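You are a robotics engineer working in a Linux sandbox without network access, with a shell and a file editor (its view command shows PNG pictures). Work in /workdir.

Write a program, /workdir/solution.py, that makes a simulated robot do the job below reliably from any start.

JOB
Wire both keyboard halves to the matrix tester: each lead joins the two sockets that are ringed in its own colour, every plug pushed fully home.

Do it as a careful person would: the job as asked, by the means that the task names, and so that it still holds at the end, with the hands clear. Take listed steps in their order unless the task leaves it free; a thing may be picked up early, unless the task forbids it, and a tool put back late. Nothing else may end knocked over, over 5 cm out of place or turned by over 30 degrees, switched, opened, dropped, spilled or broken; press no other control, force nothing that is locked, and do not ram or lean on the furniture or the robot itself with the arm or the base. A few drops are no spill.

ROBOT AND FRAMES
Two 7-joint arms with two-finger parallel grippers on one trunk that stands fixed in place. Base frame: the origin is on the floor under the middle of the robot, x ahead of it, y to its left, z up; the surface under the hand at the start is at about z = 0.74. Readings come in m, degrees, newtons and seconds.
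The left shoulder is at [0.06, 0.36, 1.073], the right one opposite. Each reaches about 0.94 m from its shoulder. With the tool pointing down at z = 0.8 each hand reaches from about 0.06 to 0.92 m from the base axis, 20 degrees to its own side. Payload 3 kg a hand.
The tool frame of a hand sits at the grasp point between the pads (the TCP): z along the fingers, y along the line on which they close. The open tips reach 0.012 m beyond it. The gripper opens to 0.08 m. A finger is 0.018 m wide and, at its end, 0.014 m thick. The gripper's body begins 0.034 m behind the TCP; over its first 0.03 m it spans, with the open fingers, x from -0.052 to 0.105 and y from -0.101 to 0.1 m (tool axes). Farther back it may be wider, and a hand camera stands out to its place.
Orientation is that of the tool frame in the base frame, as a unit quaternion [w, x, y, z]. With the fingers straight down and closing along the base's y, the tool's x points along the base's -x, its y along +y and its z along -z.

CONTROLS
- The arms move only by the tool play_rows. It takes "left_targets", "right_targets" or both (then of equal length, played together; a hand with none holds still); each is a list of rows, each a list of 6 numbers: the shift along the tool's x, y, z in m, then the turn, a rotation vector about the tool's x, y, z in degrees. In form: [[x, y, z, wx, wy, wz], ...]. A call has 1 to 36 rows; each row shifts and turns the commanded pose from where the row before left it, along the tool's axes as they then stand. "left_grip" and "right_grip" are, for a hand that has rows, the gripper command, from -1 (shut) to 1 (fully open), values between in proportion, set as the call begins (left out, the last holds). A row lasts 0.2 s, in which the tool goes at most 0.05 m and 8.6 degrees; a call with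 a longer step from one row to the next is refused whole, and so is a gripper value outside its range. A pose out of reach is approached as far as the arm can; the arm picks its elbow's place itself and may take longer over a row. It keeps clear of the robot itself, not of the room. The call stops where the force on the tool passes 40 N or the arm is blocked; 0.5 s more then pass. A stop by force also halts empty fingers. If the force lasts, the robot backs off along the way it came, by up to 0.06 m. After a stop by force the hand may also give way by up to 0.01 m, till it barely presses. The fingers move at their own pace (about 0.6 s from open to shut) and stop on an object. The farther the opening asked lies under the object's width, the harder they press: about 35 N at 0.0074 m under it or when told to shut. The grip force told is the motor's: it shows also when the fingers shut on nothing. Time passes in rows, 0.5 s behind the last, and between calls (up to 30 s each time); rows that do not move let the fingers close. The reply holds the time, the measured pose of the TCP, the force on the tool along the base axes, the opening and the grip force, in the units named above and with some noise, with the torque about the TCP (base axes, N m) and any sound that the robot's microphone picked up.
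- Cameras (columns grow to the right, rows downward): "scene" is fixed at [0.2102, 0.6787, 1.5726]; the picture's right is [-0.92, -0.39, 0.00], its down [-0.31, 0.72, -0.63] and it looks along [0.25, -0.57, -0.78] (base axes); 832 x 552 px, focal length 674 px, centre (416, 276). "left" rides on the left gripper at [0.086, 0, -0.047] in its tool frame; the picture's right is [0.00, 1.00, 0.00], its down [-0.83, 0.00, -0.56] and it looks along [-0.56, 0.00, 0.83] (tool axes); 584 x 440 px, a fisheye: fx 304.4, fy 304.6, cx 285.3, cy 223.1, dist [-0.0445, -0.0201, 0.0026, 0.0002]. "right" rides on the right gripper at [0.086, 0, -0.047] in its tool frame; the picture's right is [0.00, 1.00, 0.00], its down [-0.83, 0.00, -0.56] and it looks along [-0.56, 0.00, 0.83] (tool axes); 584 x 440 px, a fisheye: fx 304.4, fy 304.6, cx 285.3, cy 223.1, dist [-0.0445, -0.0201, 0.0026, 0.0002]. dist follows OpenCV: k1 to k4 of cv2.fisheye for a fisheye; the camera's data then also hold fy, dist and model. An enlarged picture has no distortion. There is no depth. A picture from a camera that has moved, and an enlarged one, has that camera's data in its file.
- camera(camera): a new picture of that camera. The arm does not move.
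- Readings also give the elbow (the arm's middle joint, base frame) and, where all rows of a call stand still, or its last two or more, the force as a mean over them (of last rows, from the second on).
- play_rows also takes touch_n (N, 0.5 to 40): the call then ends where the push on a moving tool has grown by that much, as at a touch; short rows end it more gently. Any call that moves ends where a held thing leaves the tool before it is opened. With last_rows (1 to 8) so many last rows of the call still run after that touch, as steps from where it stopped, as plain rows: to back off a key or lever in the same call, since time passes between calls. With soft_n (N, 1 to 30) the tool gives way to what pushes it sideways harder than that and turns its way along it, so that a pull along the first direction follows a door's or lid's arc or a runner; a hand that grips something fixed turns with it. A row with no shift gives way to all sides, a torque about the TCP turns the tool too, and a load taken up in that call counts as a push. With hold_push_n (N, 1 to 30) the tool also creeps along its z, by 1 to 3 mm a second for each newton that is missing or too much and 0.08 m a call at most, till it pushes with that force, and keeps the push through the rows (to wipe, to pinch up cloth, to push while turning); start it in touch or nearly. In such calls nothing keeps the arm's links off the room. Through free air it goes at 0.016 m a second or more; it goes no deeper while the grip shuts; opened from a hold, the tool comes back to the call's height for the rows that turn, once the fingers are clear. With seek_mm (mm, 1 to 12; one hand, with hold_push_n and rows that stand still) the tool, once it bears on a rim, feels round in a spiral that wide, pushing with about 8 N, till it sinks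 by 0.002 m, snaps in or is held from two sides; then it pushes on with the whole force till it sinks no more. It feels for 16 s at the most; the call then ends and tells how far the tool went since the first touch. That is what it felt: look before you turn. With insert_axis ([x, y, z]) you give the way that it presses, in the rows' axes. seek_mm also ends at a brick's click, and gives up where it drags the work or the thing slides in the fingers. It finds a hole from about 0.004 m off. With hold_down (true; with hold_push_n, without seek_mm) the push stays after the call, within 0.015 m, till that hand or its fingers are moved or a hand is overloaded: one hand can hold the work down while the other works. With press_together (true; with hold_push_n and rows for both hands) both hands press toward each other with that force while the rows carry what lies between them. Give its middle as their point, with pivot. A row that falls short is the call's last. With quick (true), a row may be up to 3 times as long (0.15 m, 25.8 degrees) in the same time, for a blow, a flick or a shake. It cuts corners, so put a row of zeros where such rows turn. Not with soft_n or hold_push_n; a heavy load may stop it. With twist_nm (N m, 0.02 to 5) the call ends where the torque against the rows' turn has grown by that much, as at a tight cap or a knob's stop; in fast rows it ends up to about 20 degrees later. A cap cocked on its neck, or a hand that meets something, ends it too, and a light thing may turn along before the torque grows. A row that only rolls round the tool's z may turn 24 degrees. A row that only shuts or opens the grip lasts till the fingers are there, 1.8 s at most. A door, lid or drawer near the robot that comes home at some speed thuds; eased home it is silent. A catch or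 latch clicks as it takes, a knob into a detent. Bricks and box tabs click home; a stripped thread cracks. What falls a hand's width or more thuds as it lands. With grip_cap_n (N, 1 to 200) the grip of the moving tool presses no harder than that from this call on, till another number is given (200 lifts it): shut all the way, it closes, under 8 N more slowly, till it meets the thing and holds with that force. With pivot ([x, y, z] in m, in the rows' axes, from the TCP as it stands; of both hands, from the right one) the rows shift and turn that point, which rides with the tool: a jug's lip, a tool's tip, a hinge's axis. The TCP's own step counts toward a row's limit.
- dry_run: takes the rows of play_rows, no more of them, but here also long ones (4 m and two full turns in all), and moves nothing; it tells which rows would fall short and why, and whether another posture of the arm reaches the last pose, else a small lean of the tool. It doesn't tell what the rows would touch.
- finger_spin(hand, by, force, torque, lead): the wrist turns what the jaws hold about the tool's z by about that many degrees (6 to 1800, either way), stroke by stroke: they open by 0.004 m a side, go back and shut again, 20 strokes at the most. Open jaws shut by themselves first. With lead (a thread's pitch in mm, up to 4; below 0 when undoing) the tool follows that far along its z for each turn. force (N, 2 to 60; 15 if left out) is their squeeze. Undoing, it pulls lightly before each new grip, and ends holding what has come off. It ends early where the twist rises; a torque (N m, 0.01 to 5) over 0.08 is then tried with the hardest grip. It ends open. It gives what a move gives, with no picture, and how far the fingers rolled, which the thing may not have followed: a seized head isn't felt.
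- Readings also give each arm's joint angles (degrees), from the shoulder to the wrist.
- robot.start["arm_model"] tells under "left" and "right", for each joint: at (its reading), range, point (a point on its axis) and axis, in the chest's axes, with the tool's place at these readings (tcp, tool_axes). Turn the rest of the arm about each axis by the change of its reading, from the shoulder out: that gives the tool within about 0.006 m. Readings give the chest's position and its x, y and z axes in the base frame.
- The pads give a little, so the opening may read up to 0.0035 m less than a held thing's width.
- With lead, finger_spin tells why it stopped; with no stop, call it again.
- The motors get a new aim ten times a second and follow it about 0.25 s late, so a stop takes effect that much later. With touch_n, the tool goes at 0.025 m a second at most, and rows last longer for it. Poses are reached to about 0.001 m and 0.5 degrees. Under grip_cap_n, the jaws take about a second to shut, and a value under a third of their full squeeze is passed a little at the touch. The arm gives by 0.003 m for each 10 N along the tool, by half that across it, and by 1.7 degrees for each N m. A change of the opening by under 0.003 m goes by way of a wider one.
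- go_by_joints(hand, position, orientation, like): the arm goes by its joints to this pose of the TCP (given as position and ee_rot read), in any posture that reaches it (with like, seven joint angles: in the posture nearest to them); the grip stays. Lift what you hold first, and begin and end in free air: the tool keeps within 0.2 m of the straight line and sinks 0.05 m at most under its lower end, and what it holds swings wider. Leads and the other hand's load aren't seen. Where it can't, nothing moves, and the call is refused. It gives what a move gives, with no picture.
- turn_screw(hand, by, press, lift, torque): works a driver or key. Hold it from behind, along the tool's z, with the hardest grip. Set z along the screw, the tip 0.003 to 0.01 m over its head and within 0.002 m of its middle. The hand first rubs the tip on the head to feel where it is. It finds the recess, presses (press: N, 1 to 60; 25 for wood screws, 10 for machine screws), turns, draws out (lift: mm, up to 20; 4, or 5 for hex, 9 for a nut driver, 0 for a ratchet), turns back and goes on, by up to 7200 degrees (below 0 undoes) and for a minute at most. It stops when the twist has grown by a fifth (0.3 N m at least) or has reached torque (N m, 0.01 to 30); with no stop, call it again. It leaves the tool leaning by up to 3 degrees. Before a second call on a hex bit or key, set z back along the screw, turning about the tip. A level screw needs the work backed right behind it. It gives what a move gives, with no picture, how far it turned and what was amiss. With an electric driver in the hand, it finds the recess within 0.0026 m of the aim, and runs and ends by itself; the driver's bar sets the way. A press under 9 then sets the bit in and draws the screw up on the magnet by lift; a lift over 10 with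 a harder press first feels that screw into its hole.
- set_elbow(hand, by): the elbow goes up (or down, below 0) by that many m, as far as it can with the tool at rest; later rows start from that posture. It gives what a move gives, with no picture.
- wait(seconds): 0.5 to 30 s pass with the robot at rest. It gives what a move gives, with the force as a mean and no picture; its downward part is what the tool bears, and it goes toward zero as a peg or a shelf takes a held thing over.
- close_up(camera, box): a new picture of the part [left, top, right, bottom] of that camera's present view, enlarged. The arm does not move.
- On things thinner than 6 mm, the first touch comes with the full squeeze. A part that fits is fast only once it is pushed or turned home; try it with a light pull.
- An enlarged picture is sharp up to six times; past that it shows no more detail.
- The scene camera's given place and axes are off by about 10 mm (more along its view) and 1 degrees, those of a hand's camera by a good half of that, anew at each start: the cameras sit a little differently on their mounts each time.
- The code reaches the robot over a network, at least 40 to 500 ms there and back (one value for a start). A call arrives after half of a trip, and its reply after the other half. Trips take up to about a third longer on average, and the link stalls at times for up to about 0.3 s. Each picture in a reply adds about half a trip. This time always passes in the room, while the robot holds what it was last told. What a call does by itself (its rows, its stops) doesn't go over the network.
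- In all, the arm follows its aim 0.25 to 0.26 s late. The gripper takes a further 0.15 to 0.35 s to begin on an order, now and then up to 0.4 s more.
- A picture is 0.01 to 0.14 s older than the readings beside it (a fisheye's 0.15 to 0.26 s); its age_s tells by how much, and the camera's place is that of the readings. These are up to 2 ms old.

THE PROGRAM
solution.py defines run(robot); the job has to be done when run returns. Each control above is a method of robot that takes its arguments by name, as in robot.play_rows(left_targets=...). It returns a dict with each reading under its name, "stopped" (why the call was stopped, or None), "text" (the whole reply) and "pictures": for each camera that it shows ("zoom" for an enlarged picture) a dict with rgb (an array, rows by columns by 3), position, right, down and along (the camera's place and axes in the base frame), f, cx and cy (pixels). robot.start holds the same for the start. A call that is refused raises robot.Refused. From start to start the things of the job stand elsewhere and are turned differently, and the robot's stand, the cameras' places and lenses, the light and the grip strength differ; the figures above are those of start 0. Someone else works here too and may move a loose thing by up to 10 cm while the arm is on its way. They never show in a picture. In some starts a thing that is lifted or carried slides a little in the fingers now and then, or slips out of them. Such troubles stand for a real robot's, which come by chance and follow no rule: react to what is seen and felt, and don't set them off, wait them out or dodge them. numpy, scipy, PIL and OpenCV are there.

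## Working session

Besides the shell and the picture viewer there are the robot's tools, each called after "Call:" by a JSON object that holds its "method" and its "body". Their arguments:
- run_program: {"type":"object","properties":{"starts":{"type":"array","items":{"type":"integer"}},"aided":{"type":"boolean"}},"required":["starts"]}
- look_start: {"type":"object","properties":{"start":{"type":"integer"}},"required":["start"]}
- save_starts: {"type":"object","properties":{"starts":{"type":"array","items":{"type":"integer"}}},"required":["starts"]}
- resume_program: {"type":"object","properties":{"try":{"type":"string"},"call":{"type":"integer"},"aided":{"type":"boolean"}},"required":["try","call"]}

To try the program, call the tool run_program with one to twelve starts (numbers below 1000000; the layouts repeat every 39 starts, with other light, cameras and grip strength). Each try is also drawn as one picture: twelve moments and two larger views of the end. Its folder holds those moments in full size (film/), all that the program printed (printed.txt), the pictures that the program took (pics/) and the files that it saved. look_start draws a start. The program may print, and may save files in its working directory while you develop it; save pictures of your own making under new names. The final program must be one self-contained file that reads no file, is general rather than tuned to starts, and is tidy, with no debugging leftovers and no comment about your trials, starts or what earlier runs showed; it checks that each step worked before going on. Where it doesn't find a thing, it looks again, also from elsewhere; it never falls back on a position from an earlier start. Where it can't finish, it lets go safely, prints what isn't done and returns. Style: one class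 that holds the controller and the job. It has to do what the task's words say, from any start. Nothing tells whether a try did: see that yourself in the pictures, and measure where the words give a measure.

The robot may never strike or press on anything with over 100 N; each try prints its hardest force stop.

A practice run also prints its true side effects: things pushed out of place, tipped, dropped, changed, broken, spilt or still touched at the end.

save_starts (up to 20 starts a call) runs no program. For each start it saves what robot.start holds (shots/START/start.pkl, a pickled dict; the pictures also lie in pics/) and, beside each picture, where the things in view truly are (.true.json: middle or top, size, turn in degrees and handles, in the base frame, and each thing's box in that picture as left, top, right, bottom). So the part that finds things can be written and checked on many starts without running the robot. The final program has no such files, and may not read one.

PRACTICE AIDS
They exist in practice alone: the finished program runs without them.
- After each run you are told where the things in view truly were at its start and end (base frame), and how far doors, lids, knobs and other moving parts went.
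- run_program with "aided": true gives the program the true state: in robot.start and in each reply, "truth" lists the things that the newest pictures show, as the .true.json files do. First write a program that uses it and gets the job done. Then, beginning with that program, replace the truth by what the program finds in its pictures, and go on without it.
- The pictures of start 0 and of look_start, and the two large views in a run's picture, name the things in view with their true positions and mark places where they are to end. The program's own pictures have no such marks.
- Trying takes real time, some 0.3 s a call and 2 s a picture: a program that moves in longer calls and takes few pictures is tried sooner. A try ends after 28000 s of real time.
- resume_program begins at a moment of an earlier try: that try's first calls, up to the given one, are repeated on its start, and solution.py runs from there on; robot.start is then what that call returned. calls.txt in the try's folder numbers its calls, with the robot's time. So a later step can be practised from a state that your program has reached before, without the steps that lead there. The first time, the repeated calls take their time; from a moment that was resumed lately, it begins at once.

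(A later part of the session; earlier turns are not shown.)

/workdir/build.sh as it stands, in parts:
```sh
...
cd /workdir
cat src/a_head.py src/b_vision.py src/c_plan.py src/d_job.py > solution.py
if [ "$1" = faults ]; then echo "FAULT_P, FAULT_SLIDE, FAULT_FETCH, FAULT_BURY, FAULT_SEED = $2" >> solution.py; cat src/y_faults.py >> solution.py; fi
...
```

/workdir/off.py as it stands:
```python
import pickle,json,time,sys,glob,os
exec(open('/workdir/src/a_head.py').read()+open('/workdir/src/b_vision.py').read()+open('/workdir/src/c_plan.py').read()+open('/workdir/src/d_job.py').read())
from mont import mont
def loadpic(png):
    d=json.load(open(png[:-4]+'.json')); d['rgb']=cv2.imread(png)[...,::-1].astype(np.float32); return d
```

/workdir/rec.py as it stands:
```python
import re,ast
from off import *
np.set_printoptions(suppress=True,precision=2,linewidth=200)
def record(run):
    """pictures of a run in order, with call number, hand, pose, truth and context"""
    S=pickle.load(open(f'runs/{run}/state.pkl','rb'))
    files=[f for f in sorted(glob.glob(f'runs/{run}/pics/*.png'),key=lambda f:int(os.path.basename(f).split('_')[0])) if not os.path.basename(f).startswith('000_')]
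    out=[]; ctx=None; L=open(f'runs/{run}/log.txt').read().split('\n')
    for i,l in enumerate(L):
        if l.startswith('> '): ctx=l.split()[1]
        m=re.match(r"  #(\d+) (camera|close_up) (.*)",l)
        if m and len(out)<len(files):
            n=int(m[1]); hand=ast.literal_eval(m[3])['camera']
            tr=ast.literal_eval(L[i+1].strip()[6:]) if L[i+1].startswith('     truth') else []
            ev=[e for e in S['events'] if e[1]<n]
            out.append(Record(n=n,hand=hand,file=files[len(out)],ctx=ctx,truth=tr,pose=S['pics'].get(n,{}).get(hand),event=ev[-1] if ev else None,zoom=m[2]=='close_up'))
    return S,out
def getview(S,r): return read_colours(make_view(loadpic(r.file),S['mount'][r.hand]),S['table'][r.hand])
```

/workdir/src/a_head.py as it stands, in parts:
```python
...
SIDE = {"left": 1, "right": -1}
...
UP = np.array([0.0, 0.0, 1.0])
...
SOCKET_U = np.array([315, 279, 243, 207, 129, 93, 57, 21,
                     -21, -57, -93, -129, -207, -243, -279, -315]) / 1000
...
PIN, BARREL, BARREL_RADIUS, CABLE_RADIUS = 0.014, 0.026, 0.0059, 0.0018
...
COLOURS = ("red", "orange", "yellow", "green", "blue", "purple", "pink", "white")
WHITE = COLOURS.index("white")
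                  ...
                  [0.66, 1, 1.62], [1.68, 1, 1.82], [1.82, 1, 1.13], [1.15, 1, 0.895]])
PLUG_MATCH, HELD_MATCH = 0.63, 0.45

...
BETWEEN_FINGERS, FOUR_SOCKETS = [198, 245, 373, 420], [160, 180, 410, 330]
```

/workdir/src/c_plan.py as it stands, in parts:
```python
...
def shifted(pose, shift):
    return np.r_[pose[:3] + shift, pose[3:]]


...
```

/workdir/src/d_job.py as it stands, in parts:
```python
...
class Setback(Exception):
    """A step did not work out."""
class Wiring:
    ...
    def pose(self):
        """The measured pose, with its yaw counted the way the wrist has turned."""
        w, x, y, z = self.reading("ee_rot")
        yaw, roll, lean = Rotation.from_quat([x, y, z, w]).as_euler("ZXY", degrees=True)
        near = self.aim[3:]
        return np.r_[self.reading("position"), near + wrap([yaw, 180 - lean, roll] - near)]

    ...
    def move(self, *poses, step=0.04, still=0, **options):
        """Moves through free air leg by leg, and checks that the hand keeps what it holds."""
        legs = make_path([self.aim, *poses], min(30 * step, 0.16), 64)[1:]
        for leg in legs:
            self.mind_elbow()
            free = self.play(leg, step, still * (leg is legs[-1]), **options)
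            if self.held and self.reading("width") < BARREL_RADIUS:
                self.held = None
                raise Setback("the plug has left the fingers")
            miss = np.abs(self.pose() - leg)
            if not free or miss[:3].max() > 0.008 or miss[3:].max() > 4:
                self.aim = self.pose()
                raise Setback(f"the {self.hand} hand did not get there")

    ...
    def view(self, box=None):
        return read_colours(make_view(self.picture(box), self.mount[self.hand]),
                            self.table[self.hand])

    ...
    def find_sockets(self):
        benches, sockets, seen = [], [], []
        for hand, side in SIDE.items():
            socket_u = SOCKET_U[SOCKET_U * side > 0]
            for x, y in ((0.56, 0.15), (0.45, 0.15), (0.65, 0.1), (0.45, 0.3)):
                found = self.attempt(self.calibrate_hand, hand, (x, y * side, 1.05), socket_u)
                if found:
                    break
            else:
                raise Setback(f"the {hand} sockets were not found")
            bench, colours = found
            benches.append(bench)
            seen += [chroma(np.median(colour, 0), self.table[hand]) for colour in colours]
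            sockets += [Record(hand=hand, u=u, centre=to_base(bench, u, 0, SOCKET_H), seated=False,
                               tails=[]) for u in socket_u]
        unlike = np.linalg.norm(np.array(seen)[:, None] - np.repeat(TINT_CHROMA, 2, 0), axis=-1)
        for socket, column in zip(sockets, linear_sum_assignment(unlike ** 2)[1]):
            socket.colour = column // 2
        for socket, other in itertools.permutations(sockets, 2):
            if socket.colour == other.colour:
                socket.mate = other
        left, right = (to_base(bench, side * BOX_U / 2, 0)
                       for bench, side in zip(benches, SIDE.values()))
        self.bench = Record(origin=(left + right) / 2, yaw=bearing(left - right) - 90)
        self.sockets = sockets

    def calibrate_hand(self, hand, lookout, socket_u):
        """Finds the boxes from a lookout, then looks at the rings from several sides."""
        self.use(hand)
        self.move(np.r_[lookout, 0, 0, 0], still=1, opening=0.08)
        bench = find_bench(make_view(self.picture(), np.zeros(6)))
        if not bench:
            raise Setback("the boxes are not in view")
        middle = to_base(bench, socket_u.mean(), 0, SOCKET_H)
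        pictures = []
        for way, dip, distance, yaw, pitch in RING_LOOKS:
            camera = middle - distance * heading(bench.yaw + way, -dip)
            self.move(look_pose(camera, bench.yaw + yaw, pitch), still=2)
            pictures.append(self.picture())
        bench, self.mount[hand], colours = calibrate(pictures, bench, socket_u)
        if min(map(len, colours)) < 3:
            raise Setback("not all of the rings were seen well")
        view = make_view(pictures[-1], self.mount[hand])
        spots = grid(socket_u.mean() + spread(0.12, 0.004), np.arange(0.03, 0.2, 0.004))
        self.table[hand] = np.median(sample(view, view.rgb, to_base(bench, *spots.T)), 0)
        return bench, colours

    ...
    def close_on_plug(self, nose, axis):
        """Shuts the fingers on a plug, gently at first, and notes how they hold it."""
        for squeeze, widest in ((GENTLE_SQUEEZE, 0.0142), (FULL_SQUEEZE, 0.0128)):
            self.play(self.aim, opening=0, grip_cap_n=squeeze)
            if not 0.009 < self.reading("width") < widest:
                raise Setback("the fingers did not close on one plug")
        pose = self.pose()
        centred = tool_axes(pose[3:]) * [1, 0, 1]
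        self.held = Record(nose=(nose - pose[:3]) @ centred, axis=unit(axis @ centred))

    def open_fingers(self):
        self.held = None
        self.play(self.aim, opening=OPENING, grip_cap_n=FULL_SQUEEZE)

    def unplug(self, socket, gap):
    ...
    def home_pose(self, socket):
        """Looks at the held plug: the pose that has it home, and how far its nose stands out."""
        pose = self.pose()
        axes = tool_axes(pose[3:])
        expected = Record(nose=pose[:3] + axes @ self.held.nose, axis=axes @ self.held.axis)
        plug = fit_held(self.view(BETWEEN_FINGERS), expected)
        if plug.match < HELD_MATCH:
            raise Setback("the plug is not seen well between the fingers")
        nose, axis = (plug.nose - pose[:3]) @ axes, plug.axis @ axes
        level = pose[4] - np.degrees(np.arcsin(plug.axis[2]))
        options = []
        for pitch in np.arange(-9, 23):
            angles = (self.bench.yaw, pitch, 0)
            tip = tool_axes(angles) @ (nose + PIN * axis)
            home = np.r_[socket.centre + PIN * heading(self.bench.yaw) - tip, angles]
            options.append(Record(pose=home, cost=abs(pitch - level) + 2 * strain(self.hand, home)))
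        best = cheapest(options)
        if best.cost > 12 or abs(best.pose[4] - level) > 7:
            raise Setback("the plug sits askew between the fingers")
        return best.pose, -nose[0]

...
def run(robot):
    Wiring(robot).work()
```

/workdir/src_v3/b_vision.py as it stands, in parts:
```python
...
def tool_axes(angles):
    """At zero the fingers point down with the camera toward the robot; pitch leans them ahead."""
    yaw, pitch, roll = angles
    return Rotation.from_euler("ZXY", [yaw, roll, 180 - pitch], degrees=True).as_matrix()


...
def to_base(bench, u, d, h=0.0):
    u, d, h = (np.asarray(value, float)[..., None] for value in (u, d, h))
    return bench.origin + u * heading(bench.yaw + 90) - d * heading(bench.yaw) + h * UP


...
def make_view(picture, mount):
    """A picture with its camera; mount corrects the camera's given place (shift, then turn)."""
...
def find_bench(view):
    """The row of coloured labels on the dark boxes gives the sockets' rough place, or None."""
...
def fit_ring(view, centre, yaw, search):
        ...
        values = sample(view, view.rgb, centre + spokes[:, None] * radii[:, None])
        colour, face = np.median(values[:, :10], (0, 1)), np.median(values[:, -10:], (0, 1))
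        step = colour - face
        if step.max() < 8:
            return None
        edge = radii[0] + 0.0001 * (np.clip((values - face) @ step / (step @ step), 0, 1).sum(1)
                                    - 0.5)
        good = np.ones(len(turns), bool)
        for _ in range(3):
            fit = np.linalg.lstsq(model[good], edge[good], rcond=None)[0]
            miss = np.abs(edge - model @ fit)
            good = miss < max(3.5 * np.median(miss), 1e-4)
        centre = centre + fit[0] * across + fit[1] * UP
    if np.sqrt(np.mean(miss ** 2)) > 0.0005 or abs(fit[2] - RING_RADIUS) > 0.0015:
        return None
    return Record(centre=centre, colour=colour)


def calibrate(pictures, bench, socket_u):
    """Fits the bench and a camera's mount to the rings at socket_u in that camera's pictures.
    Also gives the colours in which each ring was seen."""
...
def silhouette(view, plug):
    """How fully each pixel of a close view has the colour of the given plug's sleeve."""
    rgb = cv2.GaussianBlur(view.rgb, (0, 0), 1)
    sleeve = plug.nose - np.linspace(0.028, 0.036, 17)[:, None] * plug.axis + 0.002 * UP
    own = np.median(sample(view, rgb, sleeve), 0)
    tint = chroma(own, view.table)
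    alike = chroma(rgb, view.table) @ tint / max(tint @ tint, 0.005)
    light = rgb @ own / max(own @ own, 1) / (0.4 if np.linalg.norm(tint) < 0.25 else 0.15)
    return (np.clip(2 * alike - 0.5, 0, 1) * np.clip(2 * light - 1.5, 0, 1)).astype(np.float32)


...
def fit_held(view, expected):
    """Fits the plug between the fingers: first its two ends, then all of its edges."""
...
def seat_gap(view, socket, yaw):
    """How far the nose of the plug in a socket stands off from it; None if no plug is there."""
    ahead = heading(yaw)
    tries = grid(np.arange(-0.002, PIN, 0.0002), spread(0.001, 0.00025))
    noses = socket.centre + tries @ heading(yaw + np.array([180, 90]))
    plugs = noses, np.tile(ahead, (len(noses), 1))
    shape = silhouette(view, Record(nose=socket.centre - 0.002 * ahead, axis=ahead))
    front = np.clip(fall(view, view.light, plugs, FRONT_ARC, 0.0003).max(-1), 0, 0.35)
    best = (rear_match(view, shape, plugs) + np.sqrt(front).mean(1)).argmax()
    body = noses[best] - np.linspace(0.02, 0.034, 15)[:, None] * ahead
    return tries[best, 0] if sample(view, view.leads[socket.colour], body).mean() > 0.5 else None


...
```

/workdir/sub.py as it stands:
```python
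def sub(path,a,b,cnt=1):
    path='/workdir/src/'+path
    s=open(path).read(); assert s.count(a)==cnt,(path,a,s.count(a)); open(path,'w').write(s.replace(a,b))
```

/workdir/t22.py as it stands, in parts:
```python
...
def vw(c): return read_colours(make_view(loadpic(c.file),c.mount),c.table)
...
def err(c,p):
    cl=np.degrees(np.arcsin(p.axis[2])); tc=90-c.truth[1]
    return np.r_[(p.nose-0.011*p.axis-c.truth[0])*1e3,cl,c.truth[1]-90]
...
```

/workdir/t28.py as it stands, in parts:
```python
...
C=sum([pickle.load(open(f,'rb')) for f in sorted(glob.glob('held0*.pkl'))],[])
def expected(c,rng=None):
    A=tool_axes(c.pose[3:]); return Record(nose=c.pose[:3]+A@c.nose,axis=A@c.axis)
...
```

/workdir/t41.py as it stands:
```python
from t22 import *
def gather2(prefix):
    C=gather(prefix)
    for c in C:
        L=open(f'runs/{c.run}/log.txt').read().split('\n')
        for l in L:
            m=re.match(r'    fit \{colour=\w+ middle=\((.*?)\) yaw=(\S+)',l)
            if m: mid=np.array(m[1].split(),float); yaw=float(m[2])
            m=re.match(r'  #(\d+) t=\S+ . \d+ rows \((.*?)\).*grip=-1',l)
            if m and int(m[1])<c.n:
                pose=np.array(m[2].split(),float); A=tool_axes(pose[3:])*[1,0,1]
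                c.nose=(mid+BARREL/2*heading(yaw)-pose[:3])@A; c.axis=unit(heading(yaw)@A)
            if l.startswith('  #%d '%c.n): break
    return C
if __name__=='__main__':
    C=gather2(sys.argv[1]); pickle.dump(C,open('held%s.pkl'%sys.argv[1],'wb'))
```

```bash
cd /workdir && cat t28.py t22.py | head -60; sed -i 's/grip=-1/grip=-1/' t41.py; time python3 t41.py 016; ls -la held*.pkl
```

```text
from t22 import *
C=sum([pickle.load(open(f,'rb')) for f in sorted(glob.glob('held0*.pkl'))],[])
def expected(c,rng=None):
    A=tool_axes(c.pose[3:]); return Record(nose=c.pose[:3]+A@c.nose,axis=A@c.axis)
if __name__=='__main__':
  E=[];Ms=[];t=time.process_time()
  for c in C:
    ex=expected(c); p=fit_held(vw(c),ex); dc=np.degrees(np.arcsin(p.axis[2])-np.arcsin(ex.axis[2])); Ms.append(p.match)
    if c.truth:
        e=err(c,p); E.append(e)
        if abs(e[0])>2.3 or abs(e[3]-e[4])>1.7 or p.match<0.7: print(' ',c.run,c.n,COLOURS[c.colour],'pitch %.0f'%c.pose[4],e.round(1),'%.2f'%p.match)
    elif abs(dc)>2.5 or p.match<0.7: print('     ',c.run,c.n,COLOURS[c.colour],'pitch %.0f'%c.pose[4],'dclimb %.1f'%dc,((p.nose-ex.nose)*1e3).round(1),'%.2f'%p.match)
  E=np.array(E); print(np.median(E[:,:3],0),E[:,:3].std(0),np.mean(E[:,3]-E[:,4]),np.std(E[:,3]-E[:,4]),np.percentile(Ms,[0,10,50]),(time.process_time()-t)/len(C))
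from rec import *
import io
def gather(prefix):
    out=[]
    for run in sorted(glob.glob(f'runs/{prefix}_start*')):
        run=run[5:]; S,P=record(run)
        for r in P:
            if r.zoom and r.ctx=='insert':
                tr=[t for t in r.truth if np.linalg.norm(np.array(t[0])-r.pose[:3])<0.03]
                tr=sorted(tr,key=lambda t:np.linalg.norm(np.array(t[0])-r.pose[:3]))
                out.append(Record(run=run,n=r.n,file=r.file,mount=S['mount'][r.hand],table=S['table'][r.hand],pose=r.pose,yaw=S['bench'].yaw,colour=r.event[2][0].colour,truth=tr[0] if tr else None))
    return out
def vw(c): return read_colours(make_view(loadpic(c.file),c.mount),c.table)
def guess(c):
    ahead=heading(c.yaw); axes=tool_axes(c.pose[3:])
    return c.pose[:3]+0.007*axes[:,2]+GRIP_BEHIND_NOSE*ahead,ahead
def err(c,p):
    cl=np.degrees(np.arcsin(p.axis[2])); tc=90-c.truth[1]
    return np.r_[(p.nose-0.011*p.axis-c.truth[0])*1e3,cl,c.truth[1]-90]
if __name__=='__main__':
    C=gather('011'); pickle.dump(C,open('held011.pkl','wb')); E=[]
    for c in C:
        p=fit_held(vw(c),*guess(c))
        if c.truth:
            e=err(c,p); E.append(e)
            if abs(e[0])>1.6 or abs(e[2])>1.3 or abs(e[3]-e[4])>2: print(c.run,c.n,COLOURS[c.colour],'pitch %.0f'%c.pose[4],e.round(1),'%.2f'%p.match)
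        elif p.match<0.75: print('   ',c.run,c.n,COLOURS[c.colour],'pitch %.0f'%c.pose[4],'climb %.1f'%np.degrees(np.arcsin(p.axis[2])),'%.2f'%p.match)
    E=np.array(E); print(len(C),len(E),np.median(E[:,:3],0),np.median(np.abs(E[:,:3]),0),np.median(E[:,3]-E[:,4]))
-rw-r--r-- 1 agent agent 57172 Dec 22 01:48 held011.pkl
-rw-r--r-- 1 agent agent 65517 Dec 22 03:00 held012.pkl
-rw-r--r-- 1 agent agent 58263 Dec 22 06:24 held016.pkl
real	0m4.347s
user	0m3.211s
sys	0m0.296s
```

```bash
cd /workdir && python3 - <<'EOF'
from sub import sub
sub('b_vision.py','''    return (np.clip(2 * alike - 0.5, 0, 1) * np.clip(2 * light - 1.5, 0, 1)).astype(np.float32)''',
'''    alone = 1 - np.delete(view.leads, [plug.colour, WHITE], 0).max(0) * SEL
    return np.float32(np.clip(2 * alike - 0.5, 0, 1) * np.clip(2 * light - 1.5, 0, 1) * alone)''')
sub('b_vision.py','''    shape = silhouette(view, Record(nose=socket.centre - 0.002 * ahead, axis=ahead))''',
'''    shape = silhouette(view, Record(nose=socket.centre - 0.002 * ahead, axis=ahead,
                                    colour=socket.colour))''')
sub('d_job.py','''        expected = Record(nose=pose[:3] + axes @ self.held.nose, axis=axes @ self.held.axis)
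''','''        expected = Record(nose=pose[:3] + axes @ self.held.nose, axis=axes @ self.held.axis,
                          colour=socket.colour)
''')
EOF
sed -i 's/axis=A@c.axis)/axis=A@c.axis,colour=c.colour)/' t28.py
cat > t45.py <<'EOF'
from t28 import *
import off
E={0:[],1:[]}
for c in C[int(sys.argv[1])::2]:
    v=vw(c); ex=expected(c); P=[]
    for k in (0,1):
        off.SEL=k; p=fit_held(v,ex); P.append(p)
        if c.truth: e=err(c,p); E[k].append(np.r_[e[:3],e[3]-e[4],p.match])
    cl=[np.degrees(np.arcsin(p.axis[2])-np.arcsin(ex.axis[2])) for p in P]
    tip=np.linalg.norm(np.cross((P[0].nose+PIN*P[0].axis)-(P[1].nose+PIN*P[1].axis),ex.axis))*1e3
    if tip>0.6 or min(p.match for p in P)<0.66: print(c.run[2:],c.n,COLOURS[c.colour],'match %.2f %.2f'%(P[0].match,P[1].match),'dclimb %.1f %.1f'%tuple(cl),'tip %.1f'%tip,err(c,P[1]).round(1) if c.truth else '')
for k in E: print(k,np.mean(E[k],0),np.std(E[k],0))
EOF
(python3 t45.py 0 > /tmp/r.txt) & python3 t45.py 1 > /tmp/l.txt; wait; cat /tmp/r.txt /tmp/l.txt
```

```text
2_start10 61 white match 0.60 0.86 dclimb 1.6 1.2 tip 0.2 
6_start127 261 orange match 0.66 0.66 dclimb 18.1 18.1 tip 0.0 [ 1.6 -0.5 -0.9 18.1 15. ]
6_start127 450 white match 0.24 0.85 dclimb 29.3 1.4 tip 6.7 
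6_start127 520 white match 0.22 0.83 dclimb 36.3 0.1 tip 8.2 
6_start127 594 white match 0.31 0.73 dclimb 30.7 0.3 tip 6.8 
6_start127 673 white match 0.28 0.87 dclimb 22.4 -2.3 tip 4.9 
0 [0.26 0.23 0.27 0.08 0.92] [0.9  0.92 0.53 0.55 0.05]
1 [0.27 0.23 0.27 0.08 0.92] [0.9  0.92 0.53 0.55 0.05]
6_start127 415 white match 0.23 0.85 dclimb 23.3 2.2 tip 4.2 
6_start127 484 white match 0.32 0.85 dclimb 25.3 -4.0 tip 7.6 
6_start127 558 white match 0.27 0.91 dclimb 34.3 3.3 tip 6.6 
6_start127 635 white match 0.41 0.82 dclimb 26.3 -0.2 tip 6.9 
0 [0.27 0.17 0.26 0.07 0.92] [0.95 0.95 0.56 0.52 0.05]
1 [0.27 0.17 0.26 0.08 0.92] [0.95 0.95 0.56 0.52 0.05]
```

```bash
cd /workdir && python3 - <<'EOF'
from sub import sub
sub('b_vision.py','.max(0) * SEL','.max(0)')
sub('d_job.py','''        pose = self.pose()
        axes = tool_axes(pose[3:])
        expected = Record(nose=pose[:3] + axes @ self.held.nose, axis=axes @ self.held.axis,
                          colour=socket.colour)
        plug = fit_held(self.view(BETWEEN_FINGERS), expected)
        if plug.match < HELD_MATCH:
            raise Setback("the plug is not seen well between the fingers")
''','''        for _ in range(3):
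            pose = self.pose()
            axes = tool_axes(pose[3:])
            expected = Record(nose=pose[:3] + axes @ self.held.nose, axis=axes @ self.held.axis,
                              colour=socket.colour)
            plug = fit_held(self.view(BETWEEN_FINGERS), expected)
            if plug.match > HELD_MATCH:
                break
            self.move(shifted(self.aim, 0.015 * UP))
        else:
            raise Setback("the plug is not seen well between the fingers")
''')
sub('a_head.py','0.63, 0.45','0.63, 0.52')
sub('d_job.py','miss[:3].max() > 0.008','miss[:3].max() > 0.015')
EOF
python3 - <<'EOF'
from rec import *
S,R=record('016_start117')
P=[loadpic(r.file) for r in R[:14]]
print([r.n for r in R[:14]])
for k in (0,7):
    b=find_bench(make_view(P[k],np.zeros(6))); print(b)
    b2,m,c=calibrate(P[k+1:k+7],b,SOCKET_U[:8]); print(b2,m*1e3,[len(x) for x in c])
cv2.imwrite('view/a.png',np.hstack([cv2.imread(R[0].file),cv2.imread(R[1].file)]))
EOF
```

```text
[4, 6, 9, 12, 14, 17, 20, 25, 28, 31, 34, 36, 39, 42]
namespace(origin=array([ 0.68, -0.07,  0.74]), yaw=np.float64(-1.0))
namespace(origin=array([ 0.67, -0.08,  0.74]), yaw=np.float64(-0.1643568397437559)) [ -1.54  -1.67  19.73   2.86   3.31 -13.05] [6, 6, 6, 0, 6, 6, 5, 0]
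namespace(origin=array([ 0.65, -0.05,  0.74]), yaw=np.float64(-1.0))
namespace(origin=array([ 0.67, -0.05,  0.74]), yaw=np.float64(0.004464077222381434)) [ -1.26  -2.02  20.04   3.     3.57 -14.81] [5, 5, 6, 6, 6, 6, 5, 5]
```

View /workdir/view/a.png

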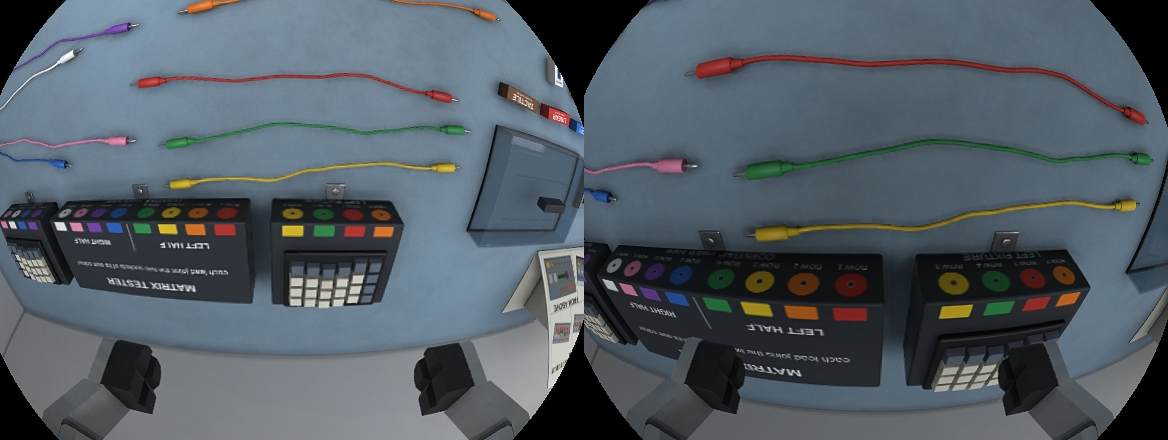

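```bash
cd /workdir && python3 - <<'EOF'
from sub import sub
sub('d_job.py','''        bench, self.mount[hand], colours = calibrate(pictures, bench, socket_u)
''','''        fits = [calibrate(pictures, Record(origin=to_base(bench, u, 0), yaw=bench.yaw), socket_u)
                for u in (0, -0.02, 0.02)]
        bench, self.mount[hand], colours = max(fits, key=lambda fit: sum(map(len, fit[2])))
''')
EOF
cat > t46.py <<'EOF'
from rec import *
for run in sorted(glob.glob('runs/01[46]_start*'))[int(sys.argv[1])::2]:
    S,R=record(run[5:]); R=[r for r in R if r.ctx in('calibrate_hand','park') and not r.zoom]; out=run[5:]
    for hand in SIDE:
        P=[loadpic(r.file) for r in R if r.hand==hand][:7]; su=SOCKET_U[SOCKET_U*SIDE[hand]>0]
        b=find_bench(make_view(P[0],np.zeros(6))); t=time.process_time()
        F=[calibrate(P[1:],Record(origin=to_base(b,u,0),yaw=b.yaw),su) for u in (0,-0.02,0.02)]
        best=max(F,key=lambda fit:sum(map(len,fit[2])))
        out+=' | rough %s mount %s seen %s min %d err %s %.0fs'%(((b.origin-S['bench'].origin)[:2]*1e3).round(),(best[1][:3]*1e3).round(),[sum(map(len,f[2])) for f in F],min(map(len,best[2])),((best[0].origin-S['bench'].origin)*1e3).round(1),time.process_time()-t)
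    print(re.sub(r'\.([ \]])',r'\1',re.sub(' +',' ',out)))
EOF
(python3 t46.py 0 > /tmp/r.txt) & python3 t46.py 1 > /tmp/l.txt; wait; cat /tmp/r.txt /tmp/l.txt
```

```text
014_start39 | rough [-1 -1] mount [ 1 -2 -3] seen [44, 4, 3] min 5 err [-0.3 0.6 0.4] 21s | rough [-25 1] mount [-2 1 11] seen [43, 43, 43] min 5 err [ 0.7 -0.6 -0.4] 22s
014_start41 | rough [ 3 -5] mount [ 0 -4 0] seen [45, 33, 45] min 5 err [0.8 0.6 0 ] 21s | rough [-25 -1] mount [ 1 -1 5] seen [43, 43, 0] min 5 err [-0.4 -0.6 -0 ] 22s
014_start43 | rough [ 2 -9] mount [ 0 -2 6] seen [44, 32, 44] min 5 err [0.8 1 0.1] 19s | rough [-8 7] mount [-6 4 6] seen [44, 10, 30] min 5 err [-0.3 -1 -0.1] 22s
014_start47 | rough [ 5 -0] mount [-6 -3 5] seen [45, 33, 29] min 5 err [-0.5 0.5 0.3] 22s | rough [-3 8] mount [-0 3 2] seen [44, 44, 32] min 5 err [ 0.6 -0.5 -0.3] 20s
014_start51 | rough [-5 0] mount [-4 -3 11] seen [45, 8, 11] min 5 err [-0 0.6 -0 ] 21s | rough [3 2] mount [3 1 8] seen [46, 39, 34] min 5 err [ 0.4 -0.6 0 ] 22s
014_start55 | rough [-17 184] mount [ -3 3 -12] seen [0, 15, 21] min 0 err [ -0.1 186.4 -0.4] 20s | rough [ 1 -6] mount [ 3 -4 -1] seen [45, 33, 45] min 5 err [ 0.5 -0.5 0.1] 21s
016_start117 | rough [ 2 -24] mount [-1 -2 20] seen [35, 35, 46] min 5 err [-0.4 1.5 0.4] 22s | rough [10 -7] mount [ 2 -6 -0] seen [48, 12, 48] min 6 err [ 0.4 -1.9 -0.1] 21s
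016_start119 | rough [-4 4] mount [-4 2 12] seen [44, 9, 36] min 5 err [ 0.1 1.5 -0.3] 22s | rough [-2 -6] mount [ 1 4 -6] seen [44, 32, 44] min 5 err [ 0.1 -1.5 0.3] 20s
016_start124 | rough [ 4 -5] mount [ 3 -3 7] seen [46, 34, 37] min 5 err [-0.6 1.2 0.3] 20s | rough [-4 -5] mount [3 2 7] seen [44, 32, 7] min 5 err [ 0.2 -1.2 -0.3] 21s
016_start127 | rough [2 3] mount [-5 -1 -6] seen [45, 33, 43] min 5 err [0.4 1 0.2] 21s | rough [-4 3] mount [-6 3 -4] seen [44, 33, 4] min 5 err [-0.3 -1 -0.2] 21s
016_start133 | rough [-1 2] mount [ -1 1 -15] seen [44, 12, 4] min 5 err [0.1 0.1 0.3] 23s | rough [-29 -2] mount [-0 1 13] seen [36, 35, 21] min 4 err [-0.1 -0.1 -0.3] 23s
014_start40 | rough [ 3 11] mount [-3 -5 -2] seen [45, 45, 33] min 5 err [ 0.9 0.7 -0.2] 20s | rough [ -7 -73] mount [ -2 -4 -11] seen [22, 21, 7] min 0 err [ -1 -72.8 -0.8] 23s
014_start42 | rough [ 2 -1] mount [-1 4 2] seen [45, 33, 41] min 5 err [ 0.7 1.4 -0.1] 22s | rough [-4 3] mount [-0 -1 3] seen [44, 44, 32] min 5 err [-0.5 -1.4 0.1] 21s
014_start44 | rough [-6 -3] mount [ 3 -1 -6] seen [44, 5, 44] min 5 err [0.8 1 0.2] 21s | rough [-20 -1] mount [-3 -3 6] seen [43, 0, 11] min 5 err [-0.3 -1 -0.2] 23s
014_start49 | rough [-2 -8] mount [5 2 7] seen [44, 32, 44] min 5 err [ 0.7 1.2 -0.3] 20s | rough [8 0] mount [ -4 -4 -10] seen [46, 9, 34] min 5 err [-0.5 -1.2 0.3] 20s
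014_start54 | rough [-6 4] mount [ 2 4 -12] seen [43, 11, 31] min 5 err [1 1.2 0.4] 22s | rough [-6 -3] mount [ 5 1 13] seen [44, 26, 8] min 5 err [-0.6 -1.2 -0.4] 22s
014_start58 | rough [-12 5] mount [-6 2 -0] seen [44, 7, 6] min 5 err [-0.5 1.6 0.6] 23s | rough [-12 -3] mount [ -4 -3 -14] seen [43, 4, 5] min 5 err [ 0.8 -1.6 -0.6] 21s
016_start118 | rough [ 4 -7] mount [5 0 3] seen [44, 32, 44] min 5 err [ 0.2 1.6 -0.1] 19s | rough [-4 -5] mount [-0 -1 -9] seen [45, 33, 9] min 5 err [-0.5 -1.6 0.1] 21s
016_start121 | rough [-6 3] mount [1 6 0] seen [42, 13, 31] min 5 err [ 0.5 1.7 -0 ] 21s | rough [-4 3] mount [-1 6 -3] seen [44, 11, 19] min 5 err [ 0.1 -1.7 0 ] 23s
016_start125 | rough [-8 9] mount [ 2 -0 -8] seen [44, 44, 32] min 5 err [ 0.8 1.3 -0.2] 20s | rough [ 0 -7] mount [ 4 -2 -0] seen [44, 32, 21] min 5 err [-0.6 -1.3 0.2] 21s
016_start131 | rough [9 5] mount [ 0 -1 -9] seen [44, 4, 32] min 5 err [0.2 0.7 0.4] 23s | rough [3 3] mount [ 2 -0 6] seen [46, 46, 34] min 5 err [-0.6 -0.7 -0.4] 19s
016_start136 | rough [ 2 -2] mount [-2 2 8] seen [46, 34, 9] min 5 err [-0 1.6 -0 ] 21s | rough [-4 8] mount [-5 4 8] seen [44, 44, 32] min 5 err [-0.2 -1.6 0 ] 20s
```

```bash
cd /workdir; ls; wc -l src/*.py; cat build.sh; cat src/a_head.py
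```

```text
R.pkl
__pycache__
arm.py
body.py
build.sh
devlib.py
exp.py
held011.pkl
held012.pkl
held016.pkl
left_cal0.npy
lib.py
mont.py
off.py
patchcols.npy
pics
rec.py
right_cal0.npy
rules.py
runs
shots
show.sh
solution.py
src
src_v1
src_v2
src_v3
start0
sub.py
summ.py
t1.py
t10.py
t11.py
t12.py
t13.py
t14.py
t15.py
t16.py
t17.py
t18.py
t19.py
t2.py
t20.py
t21.py
t22.py
t23.py
t24.py
t25.py
t26.py
t27.py
t28.py
t29.py
t3.py
t30.py
t31.py
t32.py
t33.py
t4.py
t40.py
t41.py
t42.py
t43.py
t44.py
t45.py
t46.py
t5.py
t6.py
t7.py
t8.py
t9.py
view
   80 src/a_head.py
  379 src/b_vision.py
  156 src/c_plan.py
  515 src/d_job.py
   54 src/y_faults.py
   95 src/z_dev.py
 1279 total
#!/bin/sh
cd /workdir
cat src/a_head.py src/b_vision.py src/c_plan.py src/d_job.py > solution.py
if [ "$1" = faults ]; then echo "FAULT_P, FAULT_SLIDE, FAULT_FETCH, FAULT_BURY, FAULT_SEED = $2" >> solution.py; cat src/y_faults.py >> solution.py; fi
if [ "$1" != final ]; then cat src/z_dev.py >> solution.py; fi
python3 -m py_compile solution.py && wc -l solution.py
"""Wire both keyboard halves to the matrix tester.

Each hand camera finds the row of sockets and calibrates itself on it.  Each lead is then
lifted clear by one plug, laid down with its other plug on a free spot, and plugged in one end
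after the other.  Lengths are in metres and angles in degrees.  A pose is a position of the TCP
with the tool's (yaw, pitch, roll).  Bench coordinates are (u, d, h): to the left along the row
of sockets from its middle, out from the boxes' front, and up from the table.
"""
import contextlib
import itertools
from types import SimpleNamespace as Record

import cv2
import numpy as np
from scipy import ndimage
from scipy.optimize import least_squares, linear_sum_assignment
from scipy.spatial.transform import Rotation

# The robot.
SIDE = {"left": 1, "right": -1}
SHOULDER = np.array([0.06, 0.36, 1.073])
WRIST_BACK, WRIST_ASIDE, SHORTEST_ARM, LONGEST_ARM = 0.207, 0.088, 0.22, 0.712
WRIST_MIDDLE, WRIST_RANGE, REACH_ACROSS = -45, 164, 0.22
EASY_POSTURE = np.array([0, 0, 0, 110, 0, 70, 0])
STIFFNESS = 3300
CAMERA_IN_TOOL = np.array([0.086, 0.0, -0.047])
FINGER_TIP, FINGER_WIDTH, FINGER_THICKNESS = 0.012, 0.018, 0.014
# Points on the palm, the block before it, the camera and the fingers, in the tool frame.
UNDERSIDE = np.array(
    [(x, y, -0.034) for x in np.linspace(-0.022, 0.022, 7) for y in np.linspace(-0.102, 0.102, 35)]
    + [(x, y, -0.046) for x in (-0.052, -0.04) for y in (-0.022, 0, 0.022)]
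    + [(x, y, -0.036) for x in (0.07, 0.112) for y in (-0.016, 0.016)]
    + [(x, side * y, z) for x in (-0.009, 0.009) for side in (-1, 1)
       for y, z in ((0.01, 0.012), (0.024, 0.012), (0.026, -0.006), (0.037, -0.025))])
UP = np.array([0.0, 0.0, 1.0])

# The tester and the two fixtures.
TABLE_Z = 0.74
SOCKET_U = np.array([315, 279, 243, 207, 129, 93, 57, 21,
                     -21, -57, -93, -129, -207, -243, -279, -315]) / 1000
SOCKET_H, RING_RADIUS = 0.038, 0.012
BOX_H, BOX_U, LABEL_D = 0.058, 0.342, -0.0105
KEYS_H, KEYS_U, KEYS_D = 0.077, 0.185, -0.03
WALL_U = -0.595

# The leads.  A plug's nose is the front of its barrel, where the pin begins.
PIN, BARREL, BARREL_RADIUS, CABLE_RADIUS = 0.014, 0.026, 0.0059, 0.0018
# A plug's edges as seen from behind: (distance behind the nose, radius, turn toward the camera).
FRONT_ARC = [(0.001, BARREL_RADIUS, turn) for turn in (15, 30, 45, 58, 70, 83)]
SLEEVE_FOOT = [(0.028, 0.0038, turn) for turn in (20, 40, 60, 80)]
REAR_OUTLINE = [(0.026, 0.0055, -23), (0.026, 0.0055, -34), (0.026, 0.0055, -44),
                (0.0325, 0.0032, 0), (0.034, 0.003, 0), (0.0355, 0.00275, 0),
                (0.036, 0.0026, -15), (0.036, 0.0026, -30)]
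COLOURS = ("red", "orange", "yellow", "green", "blue", "purple", "pink", "white")
WHITE = COLOURS.index("white")
# Their (R, G, B) as multiples of the table's colour, up to brightness.
TINTS = np.array([[3.0, 1, 0.9], [2.05, 1, 0.41], [1.34, 1, 0.27], [0.52, 1, 0.57],
                  [0.66, 1, 1.62], [1.68, 1, 1.82], [1.82, 1, 1.13], [1.15, 1, 0.895]])
PLUG_MATCH, HELD_MATCH = 0.63, 0.52

# The way of working.
PARKED = np.array([0.40, 0.38, 1.08, 0, 0, 0])
OPENING, GRIP_BEHIND_NOSE, SHORTEST_NOSE = 0.019, 0.016, 0.012
TABLE_CLEARANCE, SHALLOWEST_GRIP, SOUND_GRIP = 0.0017, 0.0002, 0.003
GENTLE_SQUEEZE, FULL_SQUEEZE = 6, 200
TRAVEL_H, HANG_H, STANDOFF = 0.10, 0.40, 0.036
LANDING_REACH, TAIL_REACH, LOOPS_D = 0.335, 0.282, 0.2
# The TCP while a hanging lead is laid down: (distance from where its tail lands, height).
LAYING = [(0.08, HANG_H), (0.12, 0.30), (0.20, 0.24), (0.27, 0.17), (0.32, 0.11)]
# Looks at the rings: the camera's (bearing, dip, distance) and the tool's (yaw, pitch).
RING_LOOKS = [(0, 45, 0.25, 0, 0), (30, 55, 0.22, 75, -10), (0, 35, 0.2, 0, 25),
              (0, 40, 0.17, 0, 10), (-30, 55, 0.22, -75, -10), (0, 55, 0.22, 0, -20)]
# Looks at the table: the camera's (u, d), with u counted toward the hand's own side.
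TABLE_LOOKS = [(0.2, 0.17), (0.02, 0.21), (0.36, 0.13)]
# How far ahead of a lying plug the fingers come down, try after try, before they slide onto it.
WAYS_IN = [0, 0.022, -0.022, 0.034]
# Where the pin is tried, one place after the other: (aside, up) from the socket's middle.
HOLE_SEARCH = [(0, 0), (0, 0), (0, 0.0015), (0, -0.0015), (0.0015, 0), (-0.0015, 0)]
# Parts of a hand camera's picture.
BETWEEN_FINGERS, FOUR_SOCKETS = [198, 245, 373, 420], [160, 180, 410, 330]
```

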